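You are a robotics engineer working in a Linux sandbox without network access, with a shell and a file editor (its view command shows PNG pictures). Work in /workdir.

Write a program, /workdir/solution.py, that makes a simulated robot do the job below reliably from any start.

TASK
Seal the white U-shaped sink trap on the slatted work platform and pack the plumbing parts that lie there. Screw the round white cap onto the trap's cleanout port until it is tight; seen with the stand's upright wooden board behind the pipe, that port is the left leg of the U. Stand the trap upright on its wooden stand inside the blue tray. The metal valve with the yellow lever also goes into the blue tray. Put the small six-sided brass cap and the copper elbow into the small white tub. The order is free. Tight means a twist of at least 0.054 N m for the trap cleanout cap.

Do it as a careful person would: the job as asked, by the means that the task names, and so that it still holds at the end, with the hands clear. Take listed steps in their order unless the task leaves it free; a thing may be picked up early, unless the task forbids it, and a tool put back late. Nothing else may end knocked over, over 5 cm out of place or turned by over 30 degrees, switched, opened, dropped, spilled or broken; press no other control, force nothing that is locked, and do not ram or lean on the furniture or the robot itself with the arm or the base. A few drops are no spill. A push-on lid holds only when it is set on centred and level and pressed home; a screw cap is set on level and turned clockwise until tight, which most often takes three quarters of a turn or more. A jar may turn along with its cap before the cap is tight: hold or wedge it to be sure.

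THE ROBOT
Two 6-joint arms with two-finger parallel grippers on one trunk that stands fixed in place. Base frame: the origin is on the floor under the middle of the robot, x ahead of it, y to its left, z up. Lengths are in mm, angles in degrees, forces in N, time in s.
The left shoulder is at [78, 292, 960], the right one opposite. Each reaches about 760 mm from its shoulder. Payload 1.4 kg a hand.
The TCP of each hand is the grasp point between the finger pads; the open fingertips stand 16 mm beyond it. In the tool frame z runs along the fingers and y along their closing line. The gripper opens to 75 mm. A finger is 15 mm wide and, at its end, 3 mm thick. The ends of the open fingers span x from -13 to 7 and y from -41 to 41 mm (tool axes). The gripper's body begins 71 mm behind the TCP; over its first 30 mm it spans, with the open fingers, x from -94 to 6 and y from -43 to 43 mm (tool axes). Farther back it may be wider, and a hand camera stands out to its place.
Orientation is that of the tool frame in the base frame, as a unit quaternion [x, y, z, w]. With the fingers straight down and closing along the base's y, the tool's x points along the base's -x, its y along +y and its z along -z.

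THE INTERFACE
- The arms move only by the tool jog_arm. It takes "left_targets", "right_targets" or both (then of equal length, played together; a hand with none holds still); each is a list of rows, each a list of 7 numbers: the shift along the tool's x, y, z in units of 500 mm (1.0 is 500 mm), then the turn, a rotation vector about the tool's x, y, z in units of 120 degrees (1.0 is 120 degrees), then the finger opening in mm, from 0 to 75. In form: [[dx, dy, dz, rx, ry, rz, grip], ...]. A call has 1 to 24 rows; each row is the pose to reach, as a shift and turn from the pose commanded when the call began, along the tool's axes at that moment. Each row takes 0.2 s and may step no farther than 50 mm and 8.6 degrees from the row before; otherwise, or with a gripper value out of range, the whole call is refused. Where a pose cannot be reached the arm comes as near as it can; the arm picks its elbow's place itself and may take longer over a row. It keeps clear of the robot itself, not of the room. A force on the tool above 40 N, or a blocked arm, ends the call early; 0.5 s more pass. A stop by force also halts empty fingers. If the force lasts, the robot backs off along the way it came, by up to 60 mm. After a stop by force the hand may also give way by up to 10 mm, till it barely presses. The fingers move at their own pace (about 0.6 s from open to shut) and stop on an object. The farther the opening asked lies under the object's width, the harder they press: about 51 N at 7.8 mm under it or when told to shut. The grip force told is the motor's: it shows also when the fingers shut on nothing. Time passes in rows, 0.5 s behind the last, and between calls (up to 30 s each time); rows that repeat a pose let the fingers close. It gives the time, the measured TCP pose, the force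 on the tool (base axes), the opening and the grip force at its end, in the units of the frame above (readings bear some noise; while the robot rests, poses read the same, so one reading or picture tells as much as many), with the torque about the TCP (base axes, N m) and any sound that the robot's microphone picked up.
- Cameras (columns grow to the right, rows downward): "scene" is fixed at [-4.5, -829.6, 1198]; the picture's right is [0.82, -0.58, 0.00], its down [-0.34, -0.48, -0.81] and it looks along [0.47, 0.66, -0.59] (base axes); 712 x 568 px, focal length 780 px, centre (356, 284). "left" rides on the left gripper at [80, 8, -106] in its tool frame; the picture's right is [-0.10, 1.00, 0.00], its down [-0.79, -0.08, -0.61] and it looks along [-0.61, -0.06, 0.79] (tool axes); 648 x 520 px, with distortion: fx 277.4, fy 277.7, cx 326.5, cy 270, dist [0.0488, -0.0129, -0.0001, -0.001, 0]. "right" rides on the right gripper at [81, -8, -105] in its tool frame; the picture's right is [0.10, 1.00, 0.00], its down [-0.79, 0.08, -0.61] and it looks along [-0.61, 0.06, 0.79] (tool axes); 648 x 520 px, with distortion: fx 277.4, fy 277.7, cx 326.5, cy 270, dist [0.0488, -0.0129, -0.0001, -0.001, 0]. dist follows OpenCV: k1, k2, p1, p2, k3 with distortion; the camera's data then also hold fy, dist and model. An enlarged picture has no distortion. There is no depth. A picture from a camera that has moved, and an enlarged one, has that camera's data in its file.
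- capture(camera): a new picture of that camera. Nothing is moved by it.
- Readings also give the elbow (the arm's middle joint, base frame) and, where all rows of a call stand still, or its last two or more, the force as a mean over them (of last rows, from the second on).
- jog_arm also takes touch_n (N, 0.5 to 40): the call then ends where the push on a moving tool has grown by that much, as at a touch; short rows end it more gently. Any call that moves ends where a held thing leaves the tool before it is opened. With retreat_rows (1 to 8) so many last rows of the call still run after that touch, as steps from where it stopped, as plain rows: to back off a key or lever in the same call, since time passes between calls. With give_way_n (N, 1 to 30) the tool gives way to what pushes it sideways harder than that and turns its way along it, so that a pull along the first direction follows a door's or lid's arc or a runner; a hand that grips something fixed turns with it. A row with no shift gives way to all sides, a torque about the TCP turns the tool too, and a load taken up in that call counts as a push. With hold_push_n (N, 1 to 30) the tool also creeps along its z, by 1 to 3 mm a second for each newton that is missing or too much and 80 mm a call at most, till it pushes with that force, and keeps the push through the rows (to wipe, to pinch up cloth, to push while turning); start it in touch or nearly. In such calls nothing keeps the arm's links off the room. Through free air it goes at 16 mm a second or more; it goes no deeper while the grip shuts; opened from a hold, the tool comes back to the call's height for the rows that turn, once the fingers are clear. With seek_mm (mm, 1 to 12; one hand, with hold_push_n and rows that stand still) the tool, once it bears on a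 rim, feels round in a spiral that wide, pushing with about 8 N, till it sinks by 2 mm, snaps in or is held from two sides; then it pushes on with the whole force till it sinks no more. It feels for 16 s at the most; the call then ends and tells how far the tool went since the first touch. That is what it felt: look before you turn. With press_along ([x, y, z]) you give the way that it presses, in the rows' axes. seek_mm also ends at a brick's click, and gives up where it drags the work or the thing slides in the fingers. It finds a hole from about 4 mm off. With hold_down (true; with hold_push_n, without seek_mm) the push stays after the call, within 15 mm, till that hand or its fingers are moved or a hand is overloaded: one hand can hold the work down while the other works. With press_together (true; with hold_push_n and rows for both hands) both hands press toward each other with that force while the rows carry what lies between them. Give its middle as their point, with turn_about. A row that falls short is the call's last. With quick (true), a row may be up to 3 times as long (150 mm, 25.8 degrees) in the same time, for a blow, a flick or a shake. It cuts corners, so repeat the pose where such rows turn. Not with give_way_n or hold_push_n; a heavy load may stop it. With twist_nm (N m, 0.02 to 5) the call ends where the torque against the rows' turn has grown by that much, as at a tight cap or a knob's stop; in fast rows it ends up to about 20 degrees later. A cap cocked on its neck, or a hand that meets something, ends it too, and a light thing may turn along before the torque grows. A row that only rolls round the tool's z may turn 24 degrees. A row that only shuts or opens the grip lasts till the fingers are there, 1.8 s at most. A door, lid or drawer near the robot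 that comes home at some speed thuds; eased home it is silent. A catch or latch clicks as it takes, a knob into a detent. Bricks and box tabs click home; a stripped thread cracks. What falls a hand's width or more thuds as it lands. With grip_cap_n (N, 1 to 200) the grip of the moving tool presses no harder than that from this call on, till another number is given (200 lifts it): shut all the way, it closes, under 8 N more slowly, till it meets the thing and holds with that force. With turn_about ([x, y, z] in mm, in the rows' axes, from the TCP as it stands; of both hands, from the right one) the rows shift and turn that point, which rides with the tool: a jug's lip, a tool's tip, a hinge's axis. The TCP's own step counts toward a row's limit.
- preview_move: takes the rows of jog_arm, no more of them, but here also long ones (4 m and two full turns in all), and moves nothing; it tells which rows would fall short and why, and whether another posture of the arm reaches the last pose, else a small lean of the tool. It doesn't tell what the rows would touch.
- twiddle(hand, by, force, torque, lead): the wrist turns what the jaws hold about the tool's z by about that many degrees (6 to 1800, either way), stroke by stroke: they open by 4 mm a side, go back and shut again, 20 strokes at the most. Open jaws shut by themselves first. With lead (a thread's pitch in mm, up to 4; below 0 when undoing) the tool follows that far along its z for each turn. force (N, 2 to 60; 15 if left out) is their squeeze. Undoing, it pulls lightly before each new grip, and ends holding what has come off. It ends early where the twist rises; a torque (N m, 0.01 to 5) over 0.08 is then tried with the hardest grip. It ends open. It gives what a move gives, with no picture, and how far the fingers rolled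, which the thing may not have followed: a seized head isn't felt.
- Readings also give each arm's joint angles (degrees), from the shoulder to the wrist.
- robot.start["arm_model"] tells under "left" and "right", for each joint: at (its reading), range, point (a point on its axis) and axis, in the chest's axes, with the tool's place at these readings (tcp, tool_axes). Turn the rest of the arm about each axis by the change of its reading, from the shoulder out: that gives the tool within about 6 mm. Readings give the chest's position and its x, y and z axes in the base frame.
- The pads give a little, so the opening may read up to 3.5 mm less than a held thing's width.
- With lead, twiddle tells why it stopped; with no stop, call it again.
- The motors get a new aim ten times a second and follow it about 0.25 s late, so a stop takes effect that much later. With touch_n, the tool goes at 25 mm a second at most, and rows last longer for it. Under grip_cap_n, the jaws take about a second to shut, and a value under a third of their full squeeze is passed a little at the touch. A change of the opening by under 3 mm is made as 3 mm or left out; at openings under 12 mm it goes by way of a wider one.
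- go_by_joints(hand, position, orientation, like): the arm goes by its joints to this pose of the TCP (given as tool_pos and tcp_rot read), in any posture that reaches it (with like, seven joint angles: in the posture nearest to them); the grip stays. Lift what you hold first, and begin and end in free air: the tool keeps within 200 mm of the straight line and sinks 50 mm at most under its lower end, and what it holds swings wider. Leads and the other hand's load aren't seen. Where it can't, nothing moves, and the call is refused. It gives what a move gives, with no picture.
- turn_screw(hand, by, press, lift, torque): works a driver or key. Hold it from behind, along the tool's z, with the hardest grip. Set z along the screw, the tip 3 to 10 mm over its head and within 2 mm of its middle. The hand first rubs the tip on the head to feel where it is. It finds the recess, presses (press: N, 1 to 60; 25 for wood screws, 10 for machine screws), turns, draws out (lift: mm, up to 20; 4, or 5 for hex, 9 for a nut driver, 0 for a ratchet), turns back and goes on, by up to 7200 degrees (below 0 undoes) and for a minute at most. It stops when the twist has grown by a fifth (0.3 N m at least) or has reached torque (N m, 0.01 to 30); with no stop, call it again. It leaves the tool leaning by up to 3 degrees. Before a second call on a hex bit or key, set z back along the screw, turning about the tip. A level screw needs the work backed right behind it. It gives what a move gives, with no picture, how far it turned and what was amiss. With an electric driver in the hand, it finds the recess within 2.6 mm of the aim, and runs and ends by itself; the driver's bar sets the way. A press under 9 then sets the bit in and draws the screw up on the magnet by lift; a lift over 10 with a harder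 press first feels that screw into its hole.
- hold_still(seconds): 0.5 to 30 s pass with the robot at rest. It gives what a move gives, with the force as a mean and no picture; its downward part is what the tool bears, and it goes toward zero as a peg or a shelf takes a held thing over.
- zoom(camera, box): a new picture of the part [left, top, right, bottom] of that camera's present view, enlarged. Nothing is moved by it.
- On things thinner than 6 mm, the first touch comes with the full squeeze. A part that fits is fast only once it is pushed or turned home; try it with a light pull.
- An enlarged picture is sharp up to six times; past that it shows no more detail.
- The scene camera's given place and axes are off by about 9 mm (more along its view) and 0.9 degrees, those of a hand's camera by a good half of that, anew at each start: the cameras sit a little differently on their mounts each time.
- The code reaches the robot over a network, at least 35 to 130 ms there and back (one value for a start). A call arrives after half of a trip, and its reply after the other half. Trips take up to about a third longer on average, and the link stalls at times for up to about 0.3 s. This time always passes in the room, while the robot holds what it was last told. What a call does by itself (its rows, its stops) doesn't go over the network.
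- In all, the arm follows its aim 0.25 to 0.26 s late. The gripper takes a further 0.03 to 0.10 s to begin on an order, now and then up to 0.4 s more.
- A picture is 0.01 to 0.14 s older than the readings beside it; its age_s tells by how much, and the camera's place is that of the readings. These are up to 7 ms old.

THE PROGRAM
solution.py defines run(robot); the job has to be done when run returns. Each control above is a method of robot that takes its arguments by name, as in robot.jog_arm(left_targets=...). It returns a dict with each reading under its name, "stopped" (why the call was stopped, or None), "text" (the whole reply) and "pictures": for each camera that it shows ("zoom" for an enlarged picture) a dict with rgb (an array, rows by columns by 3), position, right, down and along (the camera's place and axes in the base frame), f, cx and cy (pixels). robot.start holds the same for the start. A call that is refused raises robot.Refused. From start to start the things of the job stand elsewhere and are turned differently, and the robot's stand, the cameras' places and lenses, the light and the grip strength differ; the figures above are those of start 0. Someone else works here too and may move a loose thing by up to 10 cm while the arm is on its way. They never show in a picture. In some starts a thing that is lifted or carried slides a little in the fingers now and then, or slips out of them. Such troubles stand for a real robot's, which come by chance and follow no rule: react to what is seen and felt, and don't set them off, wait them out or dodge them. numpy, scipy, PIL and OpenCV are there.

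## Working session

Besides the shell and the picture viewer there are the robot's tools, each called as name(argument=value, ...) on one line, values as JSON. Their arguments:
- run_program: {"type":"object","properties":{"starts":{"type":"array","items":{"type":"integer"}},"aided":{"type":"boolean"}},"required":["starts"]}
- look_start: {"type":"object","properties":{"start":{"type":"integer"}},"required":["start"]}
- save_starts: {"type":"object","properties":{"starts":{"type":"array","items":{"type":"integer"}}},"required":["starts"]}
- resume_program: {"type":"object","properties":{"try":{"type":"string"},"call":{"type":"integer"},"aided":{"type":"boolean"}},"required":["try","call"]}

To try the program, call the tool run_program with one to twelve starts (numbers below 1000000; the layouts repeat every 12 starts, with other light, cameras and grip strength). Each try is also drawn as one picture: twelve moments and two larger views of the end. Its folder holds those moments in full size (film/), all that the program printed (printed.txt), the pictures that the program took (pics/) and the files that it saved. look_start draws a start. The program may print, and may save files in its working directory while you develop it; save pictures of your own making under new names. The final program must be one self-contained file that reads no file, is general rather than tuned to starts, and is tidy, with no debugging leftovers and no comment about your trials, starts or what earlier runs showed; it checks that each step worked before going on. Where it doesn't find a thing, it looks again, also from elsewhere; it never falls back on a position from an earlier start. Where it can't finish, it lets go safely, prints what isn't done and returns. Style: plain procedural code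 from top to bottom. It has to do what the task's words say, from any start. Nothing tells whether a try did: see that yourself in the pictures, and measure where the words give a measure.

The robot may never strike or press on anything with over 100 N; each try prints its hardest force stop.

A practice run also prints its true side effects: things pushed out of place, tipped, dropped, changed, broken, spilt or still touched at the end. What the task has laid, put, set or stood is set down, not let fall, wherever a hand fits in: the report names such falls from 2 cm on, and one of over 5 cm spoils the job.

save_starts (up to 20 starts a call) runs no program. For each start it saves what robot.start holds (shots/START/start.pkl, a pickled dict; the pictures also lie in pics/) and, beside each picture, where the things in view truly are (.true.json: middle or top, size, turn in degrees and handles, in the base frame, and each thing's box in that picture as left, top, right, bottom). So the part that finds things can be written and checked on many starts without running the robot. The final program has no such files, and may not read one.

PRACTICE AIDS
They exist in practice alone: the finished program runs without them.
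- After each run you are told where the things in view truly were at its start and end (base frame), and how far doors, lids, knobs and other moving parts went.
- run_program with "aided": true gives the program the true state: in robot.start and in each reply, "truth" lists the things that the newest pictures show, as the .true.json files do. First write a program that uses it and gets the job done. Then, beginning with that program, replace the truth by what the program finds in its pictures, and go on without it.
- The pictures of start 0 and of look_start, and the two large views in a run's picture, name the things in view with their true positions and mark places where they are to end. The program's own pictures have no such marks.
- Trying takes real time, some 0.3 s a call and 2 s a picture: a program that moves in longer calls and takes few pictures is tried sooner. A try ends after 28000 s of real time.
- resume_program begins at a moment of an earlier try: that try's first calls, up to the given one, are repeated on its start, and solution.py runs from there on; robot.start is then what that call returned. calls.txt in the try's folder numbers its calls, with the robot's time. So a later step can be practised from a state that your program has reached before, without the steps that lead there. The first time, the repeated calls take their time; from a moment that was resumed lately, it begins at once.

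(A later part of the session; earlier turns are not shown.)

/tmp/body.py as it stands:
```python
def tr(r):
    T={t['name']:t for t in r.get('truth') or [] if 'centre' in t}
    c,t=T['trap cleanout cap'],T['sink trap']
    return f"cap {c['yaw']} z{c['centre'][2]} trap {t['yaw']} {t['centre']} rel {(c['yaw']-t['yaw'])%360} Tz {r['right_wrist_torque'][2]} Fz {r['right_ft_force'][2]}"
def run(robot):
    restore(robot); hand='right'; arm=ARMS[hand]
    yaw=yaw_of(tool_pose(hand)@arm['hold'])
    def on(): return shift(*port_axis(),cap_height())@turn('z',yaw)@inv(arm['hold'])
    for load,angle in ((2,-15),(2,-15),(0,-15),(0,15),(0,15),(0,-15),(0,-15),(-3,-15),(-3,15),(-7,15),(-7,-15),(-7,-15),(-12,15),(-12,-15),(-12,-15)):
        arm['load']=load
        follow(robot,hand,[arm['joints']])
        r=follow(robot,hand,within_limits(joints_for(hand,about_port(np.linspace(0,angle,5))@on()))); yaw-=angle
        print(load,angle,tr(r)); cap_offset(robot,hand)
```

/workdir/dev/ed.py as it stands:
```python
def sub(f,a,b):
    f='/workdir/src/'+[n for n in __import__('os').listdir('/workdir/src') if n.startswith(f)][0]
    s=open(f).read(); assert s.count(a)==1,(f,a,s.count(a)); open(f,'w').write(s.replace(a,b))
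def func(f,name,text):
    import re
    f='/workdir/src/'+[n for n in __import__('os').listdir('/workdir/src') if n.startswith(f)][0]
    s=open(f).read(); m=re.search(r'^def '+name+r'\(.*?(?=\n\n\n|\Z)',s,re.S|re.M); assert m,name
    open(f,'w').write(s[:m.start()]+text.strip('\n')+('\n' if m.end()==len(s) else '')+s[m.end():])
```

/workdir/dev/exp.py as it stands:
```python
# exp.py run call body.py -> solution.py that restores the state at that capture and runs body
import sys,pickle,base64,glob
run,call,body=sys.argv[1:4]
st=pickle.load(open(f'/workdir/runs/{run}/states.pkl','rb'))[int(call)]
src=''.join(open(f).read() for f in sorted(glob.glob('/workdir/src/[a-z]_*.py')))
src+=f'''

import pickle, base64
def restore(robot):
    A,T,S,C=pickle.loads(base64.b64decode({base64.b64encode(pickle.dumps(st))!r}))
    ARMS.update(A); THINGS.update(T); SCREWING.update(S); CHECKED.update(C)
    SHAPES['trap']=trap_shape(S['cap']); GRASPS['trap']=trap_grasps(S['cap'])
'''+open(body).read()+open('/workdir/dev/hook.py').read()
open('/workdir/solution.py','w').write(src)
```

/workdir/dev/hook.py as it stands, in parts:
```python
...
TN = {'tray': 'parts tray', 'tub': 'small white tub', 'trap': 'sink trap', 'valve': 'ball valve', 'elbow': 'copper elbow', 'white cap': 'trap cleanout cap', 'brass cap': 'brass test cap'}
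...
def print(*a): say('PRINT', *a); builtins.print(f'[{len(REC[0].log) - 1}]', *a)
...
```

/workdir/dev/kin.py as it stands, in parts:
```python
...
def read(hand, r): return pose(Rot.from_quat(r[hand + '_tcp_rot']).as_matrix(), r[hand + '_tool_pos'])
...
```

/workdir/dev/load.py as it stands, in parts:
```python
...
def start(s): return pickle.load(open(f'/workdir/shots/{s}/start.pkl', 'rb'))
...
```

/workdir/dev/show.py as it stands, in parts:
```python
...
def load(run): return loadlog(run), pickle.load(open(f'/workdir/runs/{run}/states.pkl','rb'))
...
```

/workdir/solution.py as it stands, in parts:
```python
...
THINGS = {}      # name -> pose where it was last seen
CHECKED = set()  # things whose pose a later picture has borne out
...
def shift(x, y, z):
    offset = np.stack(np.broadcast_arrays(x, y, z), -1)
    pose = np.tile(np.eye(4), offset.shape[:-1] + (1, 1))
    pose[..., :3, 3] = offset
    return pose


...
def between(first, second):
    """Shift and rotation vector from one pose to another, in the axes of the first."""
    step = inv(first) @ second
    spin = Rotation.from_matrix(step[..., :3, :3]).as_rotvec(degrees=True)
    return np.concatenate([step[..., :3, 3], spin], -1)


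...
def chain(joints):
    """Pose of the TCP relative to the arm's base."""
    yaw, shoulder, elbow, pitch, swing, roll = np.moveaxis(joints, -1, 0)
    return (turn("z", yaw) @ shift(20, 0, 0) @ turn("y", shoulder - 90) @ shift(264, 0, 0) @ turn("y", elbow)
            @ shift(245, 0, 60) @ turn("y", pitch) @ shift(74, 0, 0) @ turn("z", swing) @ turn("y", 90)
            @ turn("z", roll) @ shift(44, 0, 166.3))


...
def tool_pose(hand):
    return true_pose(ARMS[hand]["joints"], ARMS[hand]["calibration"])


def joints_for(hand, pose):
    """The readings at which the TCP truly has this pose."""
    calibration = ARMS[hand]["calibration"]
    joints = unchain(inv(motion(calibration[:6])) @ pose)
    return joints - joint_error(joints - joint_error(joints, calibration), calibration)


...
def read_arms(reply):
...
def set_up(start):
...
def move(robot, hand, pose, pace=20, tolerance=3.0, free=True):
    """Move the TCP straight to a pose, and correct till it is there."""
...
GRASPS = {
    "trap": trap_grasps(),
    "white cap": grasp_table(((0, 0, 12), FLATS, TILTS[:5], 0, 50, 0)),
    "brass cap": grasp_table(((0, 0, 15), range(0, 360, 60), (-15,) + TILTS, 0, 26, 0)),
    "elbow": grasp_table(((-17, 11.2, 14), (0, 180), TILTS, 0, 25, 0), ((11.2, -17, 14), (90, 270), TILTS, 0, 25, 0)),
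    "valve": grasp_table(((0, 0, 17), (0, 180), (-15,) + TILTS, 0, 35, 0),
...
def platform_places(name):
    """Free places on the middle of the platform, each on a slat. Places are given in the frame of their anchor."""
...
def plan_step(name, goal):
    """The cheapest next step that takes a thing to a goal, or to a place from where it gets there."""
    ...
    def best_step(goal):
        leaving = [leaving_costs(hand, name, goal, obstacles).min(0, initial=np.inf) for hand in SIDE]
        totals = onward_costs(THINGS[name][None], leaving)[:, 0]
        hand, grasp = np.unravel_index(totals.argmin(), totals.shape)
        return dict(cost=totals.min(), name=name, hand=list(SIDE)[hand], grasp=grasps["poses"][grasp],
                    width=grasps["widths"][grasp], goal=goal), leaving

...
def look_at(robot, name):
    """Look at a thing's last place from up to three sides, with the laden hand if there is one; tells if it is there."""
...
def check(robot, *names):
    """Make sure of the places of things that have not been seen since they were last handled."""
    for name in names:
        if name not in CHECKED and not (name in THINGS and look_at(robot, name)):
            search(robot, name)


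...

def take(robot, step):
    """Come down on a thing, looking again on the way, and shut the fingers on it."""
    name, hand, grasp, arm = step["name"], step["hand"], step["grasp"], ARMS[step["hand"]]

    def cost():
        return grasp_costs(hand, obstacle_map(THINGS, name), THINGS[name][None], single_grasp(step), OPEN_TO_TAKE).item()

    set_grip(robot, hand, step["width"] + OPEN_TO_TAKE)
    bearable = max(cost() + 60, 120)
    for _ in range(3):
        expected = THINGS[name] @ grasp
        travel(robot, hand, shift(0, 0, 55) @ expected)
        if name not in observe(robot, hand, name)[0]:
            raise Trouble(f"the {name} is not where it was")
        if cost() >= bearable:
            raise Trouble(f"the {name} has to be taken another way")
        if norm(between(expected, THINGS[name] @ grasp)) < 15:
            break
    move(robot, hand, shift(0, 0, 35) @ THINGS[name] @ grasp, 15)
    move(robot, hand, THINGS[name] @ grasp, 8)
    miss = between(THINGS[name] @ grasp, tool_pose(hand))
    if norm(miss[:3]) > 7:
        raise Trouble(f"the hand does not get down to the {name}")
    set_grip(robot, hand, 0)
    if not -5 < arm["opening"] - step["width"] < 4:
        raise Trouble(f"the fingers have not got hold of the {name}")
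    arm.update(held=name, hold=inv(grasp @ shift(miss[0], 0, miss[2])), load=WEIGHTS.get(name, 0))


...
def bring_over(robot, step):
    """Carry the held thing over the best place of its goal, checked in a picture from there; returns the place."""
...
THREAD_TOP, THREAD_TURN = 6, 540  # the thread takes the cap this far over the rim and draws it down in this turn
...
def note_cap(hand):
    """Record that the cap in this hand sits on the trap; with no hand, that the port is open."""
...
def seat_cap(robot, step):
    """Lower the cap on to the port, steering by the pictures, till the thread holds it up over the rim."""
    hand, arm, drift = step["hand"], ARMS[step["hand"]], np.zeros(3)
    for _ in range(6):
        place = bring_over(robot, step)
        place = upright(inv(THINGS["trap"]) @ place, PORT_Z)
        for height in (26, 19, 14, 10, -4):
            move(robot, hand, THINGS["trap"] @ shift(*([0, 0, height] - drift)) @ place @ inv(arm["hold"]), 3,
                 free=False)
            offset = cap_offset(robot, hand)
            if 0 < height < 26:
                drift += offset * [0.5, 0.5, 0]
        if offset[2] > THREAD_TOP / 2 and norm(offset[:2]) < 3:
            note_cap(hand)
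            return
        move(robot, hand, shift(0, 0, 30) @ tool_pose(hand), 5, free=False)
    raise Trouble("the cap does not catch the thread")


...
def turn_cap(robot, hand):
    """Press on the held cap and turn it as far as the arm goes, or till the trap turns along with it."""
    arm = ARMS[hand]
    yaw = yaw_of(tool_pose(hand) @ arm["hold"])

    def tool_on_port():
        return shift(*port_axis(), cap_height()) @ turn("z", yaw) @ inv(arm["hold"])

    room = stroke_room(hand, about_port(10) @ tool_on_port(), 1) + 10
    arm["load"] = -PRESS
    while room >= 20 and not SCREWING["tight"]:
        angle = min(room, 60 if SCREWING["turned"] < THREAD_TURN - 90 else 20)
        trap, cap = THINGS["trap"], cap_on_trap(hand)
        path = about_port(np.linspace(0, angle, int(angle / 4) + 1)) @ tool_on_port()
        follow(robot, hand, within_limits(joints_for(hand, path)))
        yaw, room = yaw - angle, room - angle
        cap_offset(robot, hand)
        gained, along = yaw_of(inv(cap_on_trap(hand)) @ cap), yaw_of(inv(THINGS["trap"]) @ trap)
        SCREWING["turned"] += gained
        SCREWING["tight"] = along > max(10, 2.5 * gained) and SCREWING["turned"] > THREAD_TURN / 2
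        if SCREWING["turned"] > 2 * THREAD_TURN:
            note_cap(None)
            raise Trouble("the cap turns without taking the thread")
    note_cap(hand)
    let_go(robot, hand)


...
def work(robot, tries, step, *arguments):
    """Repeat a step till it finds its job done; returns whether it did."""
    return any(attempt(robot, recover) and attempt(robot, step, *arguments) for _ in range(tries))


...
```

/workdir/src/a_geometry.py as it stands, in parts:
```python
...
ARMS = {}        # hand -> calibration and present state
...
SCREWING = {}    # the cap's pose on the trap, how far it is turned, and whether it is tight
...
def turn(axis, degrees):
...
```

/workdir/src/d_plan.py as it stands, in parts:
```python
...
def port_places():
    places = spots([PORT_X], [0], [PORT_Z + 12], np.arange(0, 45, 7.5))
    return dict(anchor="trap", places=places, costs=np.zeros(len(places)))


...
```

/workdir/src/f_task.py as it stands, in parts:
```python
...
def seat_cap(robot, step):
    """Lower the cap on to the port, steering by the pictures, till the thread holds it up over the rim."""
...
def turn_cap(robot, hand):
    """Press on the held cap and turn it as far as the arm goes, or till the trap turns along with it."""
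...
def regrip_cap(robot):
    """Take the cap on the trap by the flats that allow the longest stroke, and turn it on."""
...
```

```bash
cd /workdir
cat dev/slides.py | head -30; python dev/slides.py runs/017_* runs/018_* 2>&1 | cut -c1-330 | head -40
```

```text
exec(open('/workdir/dev/show.py').read().split("if __name__")[0])
import re
for run in sys.argv[1:]:
    run=run.rstrip('/').split('/')[-1]
    log=pickle.load(open(f'/workdir/runs/{run}/log.pkl','rb')); states=pickle.load(open(f'/workdir/runs/{run}/states.pkl','rb')); notes=open(f'/workdir/runs/{run}/notes.txt').read()
    pc=truth(int(run.split('start')[1])%12)[1]; restore(states,max(states)); out=[]; k=sorted(states)[4]; tp={**tposes(log[sorted(states)[1]][2],pc),**tposes(log[sorted(states)[3]][2],pc)}; gy=np.median([(states[k][1][n]-tp[n])[1,3] for n in tp if n in states[k][1]])
    for m in re.finditer(r'TAKE (.*?) (left|right) .*\n(?:.* look .*\n)*\[(\d+) \d+s\] held(?s:.*?)\[(\d+) \d+s\] (?:LET GO|PRINT)',notes):
        name,hand,a,b=m[1],m[2],int(m[3]),int(m[4]); ARMS[hand]['calibration'][18:]=0; last=None
        for i in range(a,b-1):
            r=log[i][2]
            if log[i][0]=='capture' or not isinstance(r,dict): continue
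            read_arms(r); P=tposes(r,pc).get(name); t=[t for t in r['truth'] if t['name']==TN[name] and 'centre' in t]
            if P is None: continue
            P[2,3]=t[0]['centre'][2]-500; P[1,3]+=gy; P[:3,3]=P[:3,3]
            rel=inv(tool_pose(hand))@P; v=np.r_[rel[:3,3],t[0].get('tilt',0)]
            if last is not None and norm((v-last)[:3])>6 and v[3]<10 and last[3]<10 and not (name=='trap' and 'cost 0 ' in m[0]): out.append(f'{i}(+{i-a}) {name[:5]} {(v-last).round().astype(int).tolist()}')
            last=v
    print(run,round(gy),' | '.join(out[:8]))
017_start24 5 
017_start25 5 
017_start26 7 
017_start27 -1 26(+1) brass [0, 0, 8, 2]
017_start28 10 
017_start29 1 68(+3) brass [1, 0, 8, -1]
017_start30 -1 
017_start31 7 
017_start32 6 98(+3) valve [0, 6, 2, 0] | 117(+2) trap [-5, 4, -1, 0] | 205(+3) trap [8, -5, 0, 0]
017_start33 3 196(+3) trap [4, -4, -1, -1]
017_start34 12 93(+3) valve [6, -5, -6, 0] | 162(+17) white [7, 0, -1, 0] | 232(+3) trap [10, 2, 0, -2] | 233(+4) trap [1, -8, 0, 0]
017_start35 22 
018_start36 7 207(+11) trap [-4, 4, 3, 0]
018_start37 4 
018_start38 10 
018_start39 17 46(+2) brass [9, 0, 1, 0] | 47(+3) brass [2, 6, 0, 0]
018_start40 7 
018_start41 7 221(+3) trap [-6, 3, -1, 1]
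018_start42 -4 
018_start43 17 138(+3) white [4, 4, -3, 0]
018_start44 12 
018_start45 15 
018_start46 11 
018_start47 14 
```

```bash
cd /workdir; cat > /tmp/body.py <<'E'
def tr(r):
    T={t['name']:t for t in r or [] if 'centre' in t}
    if 'trap cleanout cap' not in T or 'sink trap' not in T: return '-'
    c,t=T['trap cleanout cap'],T['sink trap']
    return f"cap z{c['centre'][2]} tilt {c.get('tilt',0)} trap {t['yaw']} {t['centre']} rel {(c['yaw']-t['yaw'])%360}"
def run(robot):
    global follow_slide, cap_offset
    restore(robot); hand='right'; arm=ARMS[hand]; follow_slide=lambda *a: None
    arm['hold']=arm['hold']@turn('x',TILT); hold=arm['hold']; inner=cap_offset
    def cap_offset(robot,hand):
        r=inner(robot,hand); arm['hold']=hold; print(r,round(SCREWING['turned']),tr(robot.truth)); return r
    step=dict(name='white cap',hand=hand,grasp=inv(hold),width=50,goal=port_places())
    seat_cap(robot,step); turn_cap(robot,hand); print('let go',tr(robot.truth))
    cap_offset=lambda robot,hand: (inner(robot,hand), print(round(SCREWING['turned']),tr(robot.truth)))[0]
    for _ in range(3):
        if not SCREWING['tight']: regrip_cap(robot)
TILT=10
E
python dev/exp.py 018_start44 148 /tmp/body.py
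```

```text
(no output)
```

resume_program(try="018_start44", call=148, aided=true)

```text
start 44: the program ran to its end; ended at 387 s after 18 calls; force stops 0; side effects: slip nut is still touched; picture: runs/023_start44/film.png
truly, at the start (base frame, mm): sink trap middle [501.0, -59.0, 565.0], turned -76.0 degrees; parts tray top [556.0, -377.0, 503.0], turned 115.0 degrees; brass test cap middle [362.0, 195.0, 510.0], turned -170.0 degrees; small white tub middle [555.0, 302.0, 525.0], turned -110.0 degrees; copper elbow middle [444.0, 212.0, 512.0], turned -148.0 degrees; ball valve middle [583.0, 105.0, 522.0], turned 32.0 degrees; parts tray middle [556.0, -377.0, 530.0], turned 115.0 degrees; trap cleanout cap middle [420.0, 80.0, 509.0], turned 0.0 degrees; ball valve lever middle [596.0, 113.0, 548.0], turned to 0.0 degrees (shut 90.0, open 0.0); work platform middle [503.0, -1.0, 460.0], turned 90.0 degrees
truly, at the end (base frame, mm): sink trap middle [491.0, -122.0, 565.0], turned 92.0 degrees; parts tray top [556.0, -377.0, 503.0], turned 115.0 degrees; brass test cap middle [509.0, 287.0, 514.0], turned -119.0 degrees; small white tub middle [527.0, 305.0, 525.0], turned -121.0 degrees; copper elbow middle [534.0, 323.0, 516.0], turned -103.0 degrees; ball valve middle [590.0, -442.0, 526.0], turned 9.0 degrees; parts tray middle [556.0, -377.0, 530.0], turned 115.0 degrees; trap cleanout cap middle [462.0, -93.0, 633.0], turned -91.0 degrees; work platform middle [503.0, -1.0, 460.0], turned 90.0 degrees; ball valve lever middle [605.0, -439.0, 552.0], turned to 0.0 degrees (shut 90.0, open 0.0)
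truly, parts that move: ball valve lever turns from 90 (shut) to 0 (open) degrees: 0 at the start, 0 to 0 on the way, 0 at the end; work platform far legs turns from 0 (shut) to 104 (open) degrees: -0 at the start, -0 to -0 on the way, -0 at the end; inner pantry tall right door turns from 0 (shut) to 95 (open) degrees: 0 at the start, 0 to 0 on the way, 0 at the end; work platform near legs turns from 0 (shut) to 104 (open) degrees: -0 at the start, -0 to -0 on the way, -0 at the end; outer pantry tall right door turns from 0 (shut) to 95 (open) degrees: 0 at the start, 0 to 0 on the way, 0 at the end
[4] [-1.4  2.  25. ] 0 cap z664.0 tilt 10 trap 89.0 [454.0, -97.0, 565.0] rel 0.0
[6] [-0.9  2.2 17.5] 0 cap z656.0 tilt 9 trap 89.0 [454.0, -97.0, 565.0] rel 0.0
[8] [ 1.7 -3.  13.3] 0 cap z652.0 tilt 10 trap 89.0 [454.0, -97.0, 565.0] rel 0.0
[10] [-0.7 -0.6  9.9] 0 cap z649.0 tilt 10 trap 89.0 [454.0, -97.0, 565.0] rel 0.0
[12] [ 1.2 -2.5  3.9] 0 cap z643.0 tilt 10 trap 89.0 [454.0, -97.0, 565.0] rel 0.0
[14] [-7.  18.2  3.9] 0 cap z643.0 tilt 10 trap 89.0 [453.0, -97.0, 565.0] rel 300.0
[16] [13.1 31.9  4.5] 61 cap z643.0 tilt 11 trap 90.0 [465.0, -99.0, 565.0] rel 240.0
[18] Traceback (most recent call last):
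  File "solution.py", line 1683, in run
    try: _run(rec)
         ~~~~^^^^^
  File "solution.py", line 1625, in run
    seat_cap(robot,step); turn_cap(robot,hand); print('let go',tr(robot.truth))
                          ~~~~~~~~^^^^^^^^^^^^
  File "solution.py", line 1478, in turn_cap
    cap_offset(robot, hand)
    ~~~~~~~~~~^^^^^^^^^^^^^
  File "solution.py", line 1623, in cap_offset
    r=inner(robot,hand); arm['hold']=hold; print(r,round(SCREWING['turned']),tr(robot.truth)); return r
  File "solution.py", line 1662, in g
    r = f(*a, **k)
  File "solution.py", line 1428, in cap_offset
    raise Trouble("the trap is not seen under the cap")
<run_path>.Trouble: the trap is not seen under the cap

turned 119 tight False real 69 cpu 7
```

```bash
cd /workdir; python - <<'E'
import pickle,re,glob
for d in sorted(glob.glob('/workdir/runs/01[78]_*')):
    n=open(d+'/notes.txt').read(); log=pickle.load(open(d+'/log.pkl','rb'))
    o=[(int(m[1]),[float(x) for x in m[2].split()],int(m[3])) for m in re.finditer(r'\[(\d+) \d+s\]    offset \[(.*?)\] turned (-?\d+)',n)]
    k=max(i for i,e in enumerate(o) if e[2]==0)
    def tl(i): 
        t=[t for t in log[i][2]['truth'] if t['name']=='trap cleanout cap' and 'centre' in t]; return (t[0].get('tilt',0),round(t[0]['centre'][2]-639)) if t else None
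    print(d[-2:],'n',k,'seat',o[k-2][1],tl(o[k-2][0]),o[k-1][1],tl(o[k-1][0]),'max later %.1f'%max((e[1][0]**2+e[1][1]**2)**.5 for e in o[k:]),'z',o[k][1][2],o[-1][1][2],'turned',o[-1][2])
E
sed -i 's/^TILT=10/TILT=5/' /tmp/body.py; python dev/exp.py 018_start44 148 /tmp/body.py
```

```text
24 n 5 seat [-0.1, -0.7, 8.6] (1, 9) [0.0, 1.5, 6.2] (1, 7) max later 1.5 z 6.0 -0.8 turned 540
25 n 5 seat [0.8, 1.1, 7.8] (1, 7) [2.6, 1.1, 7.0] (0, 6) max later 2.6 z 6.6 -0.5 turned 536
26 n 5 seat [1.1, 0.7, 9.5] (0, 9) [-0.9, -0.8, 6.8] (0, 6) max later 2.0 z 6.2 -1.4 turned 540
27 n 5 seat [0.9, 2.7, 11.2] (1, 10) [0.8, 0.9, 6.9] (0, 6) max later 1.7 z 6.9 -0.9 turned 530
28 n 5 seat [-0.5, 0.2, 8.4] (0, 7) [-1.2, -0.2, 7.6] (0, 6) max later 1.9 z 7.0 -0.7 turned 540
29 n 5 seat [1.5, -0.4, 7.4] (0, 8) [-1.4, -0.5, 5.3] (0, 6) max later 1.9 z 5.0 -0.6 turned 540
30 n 5 seat [0.8, -0.4, 9.0] (0, 8) [0.8, -0.6, 6.9] (0, 6) max later 2.3 z 6.6 -0.8 turned 538
31 n 5 seat [0.3, 0.3, 8.5] (1, 8) [0.3, -0.5, 6.6] (0, 6) max later 1.7 z 6.0 -0.8 turned 538
32 n 5 seat [0.9, 0.4, 7.9] (0, 7) [0.7, 0.2, 6.5] (0, 7) max later 2.5 z 6.3 -0.0 turned 540
33 n 5 seat [1.2, 1.7, 9.7] (0, 8) [0.6, 0.6, 7.8] (0, 6) max later 2.1 z 7.4 -0.6 turned 540
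34 n 5 seat [0.6, 0.3, 8.6] (0, 7) [1.0, 0.3, 8.5] (0, 7) max later 2.3 z 8.0 -0.2 turned 539
35 n 5 seat [-1.2, -0.6, 9.0] (0, 10) [1.8, 1.4, 6.4] (0, 7) max later 2.3 z 5.9 -0.8 turned 539
36 n 5 seat [-0.5, -1.7, 8.4] (0, 8) [0.2, 1.7, 6.1] (0, 6) max later 1.7 z 5.9 -0.5 turned 542
37 n 5 seat [-0.6, 0.4, 9.8] (0, 9) [1.7, 0.2, 7.2] (0, 6) max later 2.2 z 6.8 -0.6 turned 536
38 n 10 seat [0.0, 0.3, 10.0] (0, 9) [-0.7, -0.4, 7.6] (0, 7) max later 2.4 z 6.5 -0.2 turned 540
39 n 5 seat [2.2, 3.3, 10.8] (1, 12) [1.8, 1.4, 5.0] (0, 6) max later 3.1 z 4.6 -0.9 turned 540
40 n 5 seat [0.5, 1.1, 9.9] (0, 9) [0.7, 1.0, 6.9] (0, 6) max later 2.3 z 6.0 -0.8 turned 543
41 n 5 seat [-0.2, 0.2, 8.9] (0, 8) [-0.5, -0.4, 7.7] (0, 7) max later 1.8 z 7.1 -1.3 turned 540
42 n 10 seat [1.0, -1.9, 9.9] (0, 11) [2.1, -0.1, 5.6] (0, 6) max later 3.4 z 5.3 -2.2 turned 543
43 n 5 seat [-0.9, 1.2, 8.7] (0, 9) [-0.3, 1.1, 6.0] (0, 6) max later 2.0 z 5.2 -0.4 turned 539
44 n 5 seat [0.6, 0.2, 7.5] (0, 7) [-0.2, -0.9, 6.6] (1, 7) max later 3.2 z 6.4 -1.4 turned 540
45 n 5 seat [-0.8, 0.0, 9.5] (0, 10) [1.3, 0.6, 6.2] (0, 6) max later 2.1 z 5.7 -1.4 turned 540
46 n 10 seat [1.3, -0.7, 8.9] (0, 9) [2.7, 0.5, 6.3] (0, 7) max later 1.8 z 5.8 -0.6 turned 541
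47 n 5 seat [0.1, 0.9, 9.1] (0, 9) [0.9, 0.6, 5.9] (0, 6) max later 1.2 z 5.6 -0.8 turned 540
```

resume_program(try="018_start44", call=148, aided=true)

```text
start 44: the program ran to its end; ended at 533 s after 94 calls; force stops 0; side effects: none; picture: runs/024_start44/film.png
truly, at the start (base frame, mm): sink trap middle [501.0, -59.0, 565.0], turned -76.0 degrees; parts tray top [556.0, -377.0, 503.0], turned 115.0 degrees; brass test cap middle [362.0, 195.0, 510.0], turned -170.0 degrees; small white tub middle [555.0, 302.0, 525.0], turned -110.0 degrees; copper elbow middle [444.0, 212.0, 512.0], turned -148.0 degrees; ball valve middle [583.0, 105.0, 522.0], turned 32.0 degrees; parts tray middle [556.0, -377.0, 530.0], turned 115.0 degrees; trap cleanout cap middle [420.0, 80.0, 509.0], turned 0.0 degrees; ball valve lever middle [596.0, 113.0, 548.0], turned to 0.0 degrees (shut 90.0, open 0.0); work platform middle [503.0, -1.0, 460.0], turned 90.0 degrees
truly, at the end (base frame, mm): sink trap middle [446.0, -101.0, 565.0], turned 66.0 degrees; parts tray top [556.0, -377.0, 503.0], turned 115.0 degrees; brass test cap middle [509.0, 287.0, 514.0], turned -119.0 degrees; small white tub middle [527.0, 305.0, 525.0], turned -121.0 degrees; copper elbow middle [534.0, 323.0, 516.0], turned -103.0 degrees; ball valve middle [590.0, -442.0, 526.0], turned 9.0 degrees; parts tray middle [556.0, -377.0, 530.0], turned 115.0 degrees; trap cleanout cap middle [443.0, -107.0, 639.0], turned 65.0 degrees; work platform middle [503.0, -1.0, 460.0], turned 90.0 degrees; ball valve lever middle [605.0, -439.0, 552.0], turned to 0.0 degrees (shut 90.0, open 0.0)
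truly, parts that move: ball valve lever turns from 90 (shut) to 0 (open) degrees: 0 at the start, 0 to 0 on the way, 0 at the end
[4] [-1.1  3.  25.7] 0 cap z664.0 tilt 5 trap 89.0 [454.0, -97.0, 565.0] rel 0.0
[6] [-0.1  3.9 17.6] 0 cap z656.0 tilt 4 trap 89.0 [454.0, -97.0, 565.0] rel 0.0
[8] [ 1.4  0.2 12.4] 0 cap z651.0 tilt 5 trap 89.0 [454.0, -97.0, 565.0] rel 0.0
[10] [0.1 0.7 9.8] 0 cap z649.0 tilt 5 trap 89.0 [454.0, -97.0, 565.0] rel 0.0
[12] [0.5 0.6 8.1] 0 cap z647.0 tilt 4 trap 89.0 [453.0, -97.0, 565.0] rel 0.0
[14] [ 1.6 -0.5  8.7] 0 cap z647.0 tilt 5 trap 89.0 [453.0, -97.0, 565.0] rel 299.0
[16] [ 0.4 -1.1  8.5] 61 cap z647.0 tilt 5 trap 89.0 [453.0, -97.0, 565.0] rel 240.0
[18] [-1.2 -1.8  8.7] 120 cap z647.0 tilt 5 trap 89.0 [453.0, -97.0, 565.0] rel 180.0
[21] let go cap z645.0 tilt 0 trap 89.0 [453.0, -97.0, 565.0] rel 180.0
[31] 179 cap z645.0 tilt 0 trap 88.0 [451.0, -98.0, 565.0] rel 121.0
[33] 239 cap z644.0 tilt 0 trap 88.0 [450.0, -98.0, 565.0] rel 61.0
[35] 299 cap z643.0 tilt 0 trap 87.0 [449.0, -98.0, 565.0] rel 2.0
[37] 358 cap z643.0 tilt 0 trap 87.0 [449.0, -98.0, 565.0] rel 337.0
[51] 383 cap z643.0 tilt 0 trap 87.0 [450.0, -98.0, 565.0] rel 277.0
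[53] 443 cap z642.0 tilt 1 trap 87.0 [449.0, -98.0, 565.0] rel 217.0
[55] 503 cap z642.0 tilt 0 trap 87.0 [449.0, -98.0, 565.0] rel 197.0
[57] 523 cap z641.0 tilt 0 trap 87.0 [449.0, -98.0, 565.0] rel 177.0
[59] 543 cap z641.0 tilt 0 trap 87.0 [449.0, -98.0, 565.0] rel 158.0
[61] 562 cap z641.0 tilt 0 trap 87.0 [449.0, -98.0, 565.0] rel 137.0
[63] 583 cap z641.0 tilt 0 trap 87.0 [449.0, -98.0, 565.0] rel 118.0
[79] 603 cap z640.0 tilt 0 trap 87.0 [449.0, -98.0, 565.0] rel 97.0
[81] 623 cap z640.0 tilt 0 trap 87.0 [449.0, -98.0, 565.0] rel 78.0
[83] 643 cap z640.0 tilt 0 trap 87.0 [449.0, -98.0, 565.0] rel 57.0
[85] 663 cap z640.0 tilt 0 trap 87.0 [449.0, -98.0, 565.0] rel 37.0
[87] 683 cap z640.0 tilt 0 trap 87.0 [449.0, -98.0, 565.0] rel 17.0
[89] 703 cap z639.0 tilt 0 trap 85.0 [448.0, -99.0, 565.0] rel 0.0
[91] 721 cap z639.0 tilt 0 trap 66.0 [446.0, -101.0, 565.0] rel 359.0
turned 721 tight True real 428 cpu 19
```

```bash
cd /workdir; python - <<'E'
exec(open('dev/ed.py').read())
sub('f','if offset[2] > THREAD_TOP / 2 and','if offset[2] > THREAD_TOP - 2 and')
sub('f','''        angle = min(room, 60 if SCREWING["turned"] < THREAD_TURN - 90 else 20)
''','''        angle = min(room, 60 if 10 < SCREWING["turned"] < THREAD_TURN - 90 else 20)
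''')
sub('f','''        cap_offset(robot, hand)
        gained, along''','''        astray = norm(cap_offset(robot, hand)[:2]) > 7 and SCREWING["turned"] < 100
        gained, along''')
sub('f','if SCREWING["turned"] > 2 * THREAD_TURN:','if astray or SCREWING["turned"] > 2 * THREAD_TURN:')
sub('d','''width=grasps["widths"][grasp], goal=goal), leaving''','''width=grasps["widths"][grasp], choice=grasp, goal=goal), leaving''')
sub('f','''    take(robot, step)
    now = tool_pose(step["hand"])''','''    GRASPS[step["name"]]["costs"][step["choice"]] += 20  # should this fail, other grasps get their turn
    take(robot, step)
    now = tool_pose(step["hand"])''')
E
cat > /tmp/body.py <<'E'

def tr(robot,name):
    t=[t for t in robot.truth or [] if t['name']==TN[name] and 'centre' in t]
    return t and t[0]
def run(robot):
    set_up(robot.start); note_cap(None); work(robot,2,survey)
    k=int(abs(robot.start['left_tool_pos'][0]*10+robot.start['right_tool_pos'][1]*10)); rng=np.random.default_rng(k)
    names=['valve','brass cap','white cap','valve','brass cap','white cap','valve','brass cap','white cap','trap','trap']; gone=set()
    for name in names:
        if name in gone: continue
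        def cycle(robot):
            check(robot,name); goal=platform_places(name); goal['costs']=goal['costs']+rng.uniform(0,30,len(goal['costs']))
            step=plan_step(name,goal); take(robot,step); hand=step['hand']; arm=ARMS[hand]
            move(robot,hand,shift(0,0,20)@tool_pose(hand),8,free=False)
            place=bring_over(robot,step); h=rng.uniform(*(80,160) if name=='white cap' else (40,100))
            P=shift(rng.uniform(-20,20),-25,h)@place@inv(arm['hold']); move(robot,hand,P)
            js=np.linspace(arm['command'],arm['command']+joints_for(hand,shift(0,70,0)@P)-joints_for(hand,P),6)[1:]
            rows=between(chain(arm['command']),chain(js))/np.repeat([500,120],3)
            r=robot.jog_arm(**{hand+'_targets':np.c_[rows,[0,75,75,75,75]].tolist()}); read_arms(r); arm.update(command=None,grip=75,held=None,load=0)
            THINGS[name]=place; CHECKED.discard(name); robot.hold_still(seconds=1)
            ok=look_at(robot,name); t=tr(robot,name)
            print('DROP',name,round(h),'tilt',t and t.get('tilt',0),'z',t and t['centre'][2],'found',ok)
            if not t or t.get('tilt',0)>20: gone.add(name)
        work(robot,1,cycle)
E
cat src/[a-z]_*.py /tmp/body.py dev/hook.py > solution.py; python -c "import solution"; cat /tmp/p2a.txt | cut -c1-200
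```

```text
17 BAD elbow:l216t10 brass:l127t0f16 valve IMPOSSIBLE trap:r48t27> white:l9t27 screw124 trap:r200t27 24s
     {'tray': (589, -278, -103), 'trap': (546, 2, -7), 'tub': (541, 276, -136), 'valve': (662, 95, -55), 'white cap': (425, 80, -172), 'elbow': (423, 338, 53), 'brass cap': (411, 269, -22)} [ 553 -101
18  brass:l332t50f16 elbow:l134t45f16 valve:r148t45f8 white:r13t34 screw167 trap:r18t0 19s
19  elbow:l174t10 brass:l96t34f16 valve:l280t42> valve:r71t0 trap:r21t27> white:r9t27 screw116 trap:r22t0 33s
20  elbow:l141t10 brass:l74t10 valve:r73t45 trap:l58t34> white:l5t10 screw122 trap:r39t40 22s
21  elbow:l184t0 brass:l95t10f8 valve:l270t42> valve:r63t34 trap:r40t27> white:l6t10 screw117 trap:r28t27 32s
22  brass:l188t0f8 elbow:l92t0 valve:r97t45 trap:r18t0> white:r20t10 screw116 trap:r21t0 21s
23  brass:l159t10 elbow:l81t10f8 valve:l136t40> valve:r55t0 white:r9t0 screw123 trap:r15t0 32s
24  elbow:l198t10 brass:l97t40f8 valve:l386t40> valve:r61t40 trap:r46t40> white:l3t0 screw115 trap:r28t40 30s
25  elbow:l171t10 brass:l95t0f16 valve:l402t50> valve:r53t0 white:l69t0> white:l7t20 screw116 trap:r16t0 33s
26  elbow:l229t27f8 brass:l97t34f16 valve:l298t42> valve:r68t40 trap:r23t20> white:l12t34 screw117 trap:r23t0 30s
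27  elbow:l251t10 brass:l150t27> brass:l74t10f8 valve:l135t20> valve:r62t40 trap:r31t0> white:l8t20 screw126 trap:r16t0 33s
28  elbow:l182t10 brass:l84t34f8 valve:l183t45> valve:r74t40 white:l25t27 screw121 trap:r25t10 32s
29  elbow:l190t40 brass:l103t34f8 valve:l176t27> valve:r103t34f8 white:r8t20 screw137 trap:r24t34 30s
30  brass:l211t0f8 elbow:l78t0 valve:l129t34> valve:r55t40 white:l8t20 screw115 trap:r15t0 32s
31  brass:l288t0> brass:l220t20f16 elbow:l97t27f8 valve:l147t45> valve:r62t45 white:r12t34 screw158 trap:r19t10 38s
32  brass:l184t40 elbow:l77t0 valve:l143t20> valve:r71t34 trap:r23t27> white:l11t34 screw119 trap:r15t0 32s
33  elbow:l240t34 brass:l195t20f16 valve:l173t45f16 trap:l60t20> white:l4t10 screw118 trap:l83t0> trap:r22t27 20s
34  elbow:l149t0 brass:l61t0f8 valve:r96t40 white:l5t10 screw135 trap:r17t0 21s
35  brass:l196t10f8 elbow:l77t0 valve:l141t27> valve:r63t34 trap:r13t20> white:l5t10 screw115 trap:r15t0 32s
36  elbow:l180t34 brass:l94t10f8 valve:r81t45 trap:l36t34> white:l6t0 screw115 trap:l85t0> trap:r22t0 22s
37  elbow:l176t10 brass:l96t0f16 valve:l129t20> valve:r63t40 trap:l30t27> white:l0t0 screw115 trap:r69t40 31s
38  elbow:l180t0 brass:l91t34f8 valve:l86t20 white:l6t10 screw186 trap:r21t0 21s
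39  elbow:l224t10f8 brass:l97t40f8 valve:l391t25> valve:r71t40 trap:r30t40> white:r18t34 screw115 trap:r24t27 27s
40  elbow:l193t34 brass:l104t40f8 valve:r160t50f8 white:l7t20 screw115 trap:r15t0 20s
41  brass:l254t27> elbow:l165t0 brass:l102t34f8 valve:l285t42> valve:r73t40 trap:r77t40> white:l12t20 screw119 trap:r63t34 39s
42  elbow:l146t10 brass:l78t10f8 valve:r132t34 trap:r9t0> white:r9t27 screw116 trap:r16t0 20s
43  elbow:l233t27f8 brass:l116t34f8 valve:l135t40> valve:r58t40 white:l36t34 screw126 trap:r17t0 28s
44  brass:l296t27f16 elbow:l101t40f8 valve:r96t40 trap:r18t20> white:r11t34 screw117 trap:r27t27 19s
45  brass:l270t50f8 elbow:l86t27f8 valve:l197t45> valve:r92t10 trap:r16t20> white:r11t34 screw116 trap:r33t34 31s
46  elbow:l225t0 brass:l142t45f16 valve:l389t40> valve:r58t40 white:r3t0 screw124 trap:r18t0 32s
47  elbow:l188t27 brass:l106t10f16 valve:l130t34> valve:r57t40 white:l10t27 screw126 trap:r15t0 31s
48  elbow:l168t0f8 brass:l72t10f8 valve:r93t40 white:l82t34> white:r7t10 screw152 trap:r16t0 20s
49  elbow:l147t0f8 brass:l50t10 valve:l120t10> valve:r55t40 white:r8t20 screw118 trap:r15t0 30s
50  elbow:l293t34f16 brass:l107t50f16 valve:l199t45> valve:r102t40 trap:r11t0> white:l10t27 screw121 trap:r17t0 30s
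51  elbow:l279t40 brass:l198t10> brass:l110t40f8 valve:l154t50> valve:r59t34 white:l9t0 screw116 trap:r15t0 33s
52  elbow:l216t34f16 brass:l99t40f8 valve:r90t50 trap:r19t20> white:r7t20 screw115 trap:r36t34 19s
53  elbow:l201t45f8 brass:l92t40f8 valve:l177t45> valve:r81t34 trap:r20t20> white:l11t34 screw119 trap:r26t0 31s
54  brass:l214t0> elbow:l148t10 brass:l74t10f8 valve:l126t27> valve:r56t40 trap:r15t0> white:r0t0 screw118 trap:r13t0 41s
55  brass:l218t40f8 elbow:l85t0f8 valve:l200t27> valve:r93t34 trap:r18t20> white:l22t34 screw116 trap:r20t20 32s
56  elbow:l160t0 brass:l98t34f8 valve:l173t50> valve:r72t40 white:l8t20 screw115 trap:r15t0 31s
57  elbow:l154t10 brass:l81t10f8 valve:r67t40 trap:r14t20> white:r8t20 screw115 trap:r15t0 19s
58  brass:l252t10f16 elbow:l79t40f8 valve:l160t50> valve:r72t10 trap:r31t40> white:r4t10 screw118 trap:r16t0 31s
59  elbow:l168t10 brass:l95t10f8 valve:l145t40> valve:r67t40 trap:r21t10> white:r9t27 screw116 trap:r20t0 29s
60  elbow:l153t0 brass:l87t10f8 valve:l143t34> valve:r63t34 trap:l100t34> white:l2t0 screw115 trap:l75t0> trap:r15t0 31s
61  elbow:l136t0 brass:l76t10 valve:l131t10> valve:r67t45 trap:r15t20> white:l17t34 screw116 trap:r18t0 29s
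62  elbow:l177t40 brass:l104t40f8 valve:l396t50> valve:r69t45 white:l12t34 screw145 trap:r21t0 31s
63  elbow:l165t0 brass:l94t34f8 valve:l142t27> valve:r70t45 white:l14t20 screw134 trap:r19t0 31s
64  elbow:l147t0 brass:l81t10f8 valve:l199t45> valve:r75t45 white:r8t20 screw120 trap:r15t0 31s
65  elbow:l227t10 brass:l125t0f16 valve:l129t20> valve:r62t0f8 trap:r13t10> white:r9t27 screw118 trap:r15t0 31s
66  elbow:l175t0 brass:l106t40f8 valve:l418t60> valve:r70t10 trap:r24t27> white:l34t34 screw118 trap:r24t27 30s
67  elbow:l196t45f8 brass:l97t20f16 valve:l374t42> valve:r109t40 trap:r19t0> white:l13t27 screw126 trap:r19t20 32s
68  elbow:l243t45f8 brass:l125t45f16 valve:l298t42> valve:r93t20 trap:r13t10> white:r16t0 screw115 trap:r32t0 31s
69  brass:l156t10 elbow:l84t10f8 valve:r118t45f8 white:r25t20 screw133 trap:r17t0 23s
70  brass:l253t40 elbow:l128t34f8 valve:l132t10> valve:r64t45 trap:r19t10> white:r6t20 screw124 trap:r20t10 36s
71  elbow:l157t10 brass:l80t10f8 valve:l137t20> valve:r69t40 trap:r33t40> white:l5t0 screw116 trap:r28t40 34s
72  elbow:l191t27f8 brass:l80t10 valve:l197t50> valve:r81t34 trap:r23t27> white:r4t0 screw115 trap:r31t27 32s
73  elbow:l337t40f16 brass:l271t34> brass:l142t27f16 valve:l146t10> valve:r83t45 trap:r14t20> white:l13t34 screw117 trap:r40t0 33s
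74  elbow:l167t0 brass:l97t0f16 valve:l128t27> valve:r58t45 white:l12t34 screw115 trap:r15t0 32s
75  elbow:l169t0 brass:l100t40f8 valve:l306t40 trap:l29t27> white:l6t10 screw118 trap:r20t34 23s
76  elbow:l255t10 brass:l175t50> brass:l89t10f8 valve:l389t50> valve:r62t40 white:r7t20 screw134 trap:r16t0 36s
77  brass:l216t0f8 elbow:l90t40f8 valve:l131t27> valve:r56t34 white:l7t20 screw115 trap:r15t0 32s
78  elbow:l184t10 brass:l106t34f8 valve:l160t45> valve:r69t40 white:r13t34 screw125 trap:r18t0 31s
79  elbow:l169t0 brass:l75t10f8 valve:l131t27> valve:r61t40 trap:r34t20> white:r4t10 screw115 trap:r15t0 32s
80  elbow:l182t45f8 brass:l67t10f8 valve:l199t27> valve:r71t34 trap:l36t27> white:l9t0 screw131 trap:r30t40 29s
81  elbow:l195t0 brass:l111t34f8 valve:l134t34> valve:r61t40 white:l4t10 screw125 trap:r18t10 31s
82  elbow:l225t34f16 brass:l112t20f16 valve:l137t20> valve:r71t40 trap:r30t27> white:r10t10 screw129 trap:r21t20 30s
```

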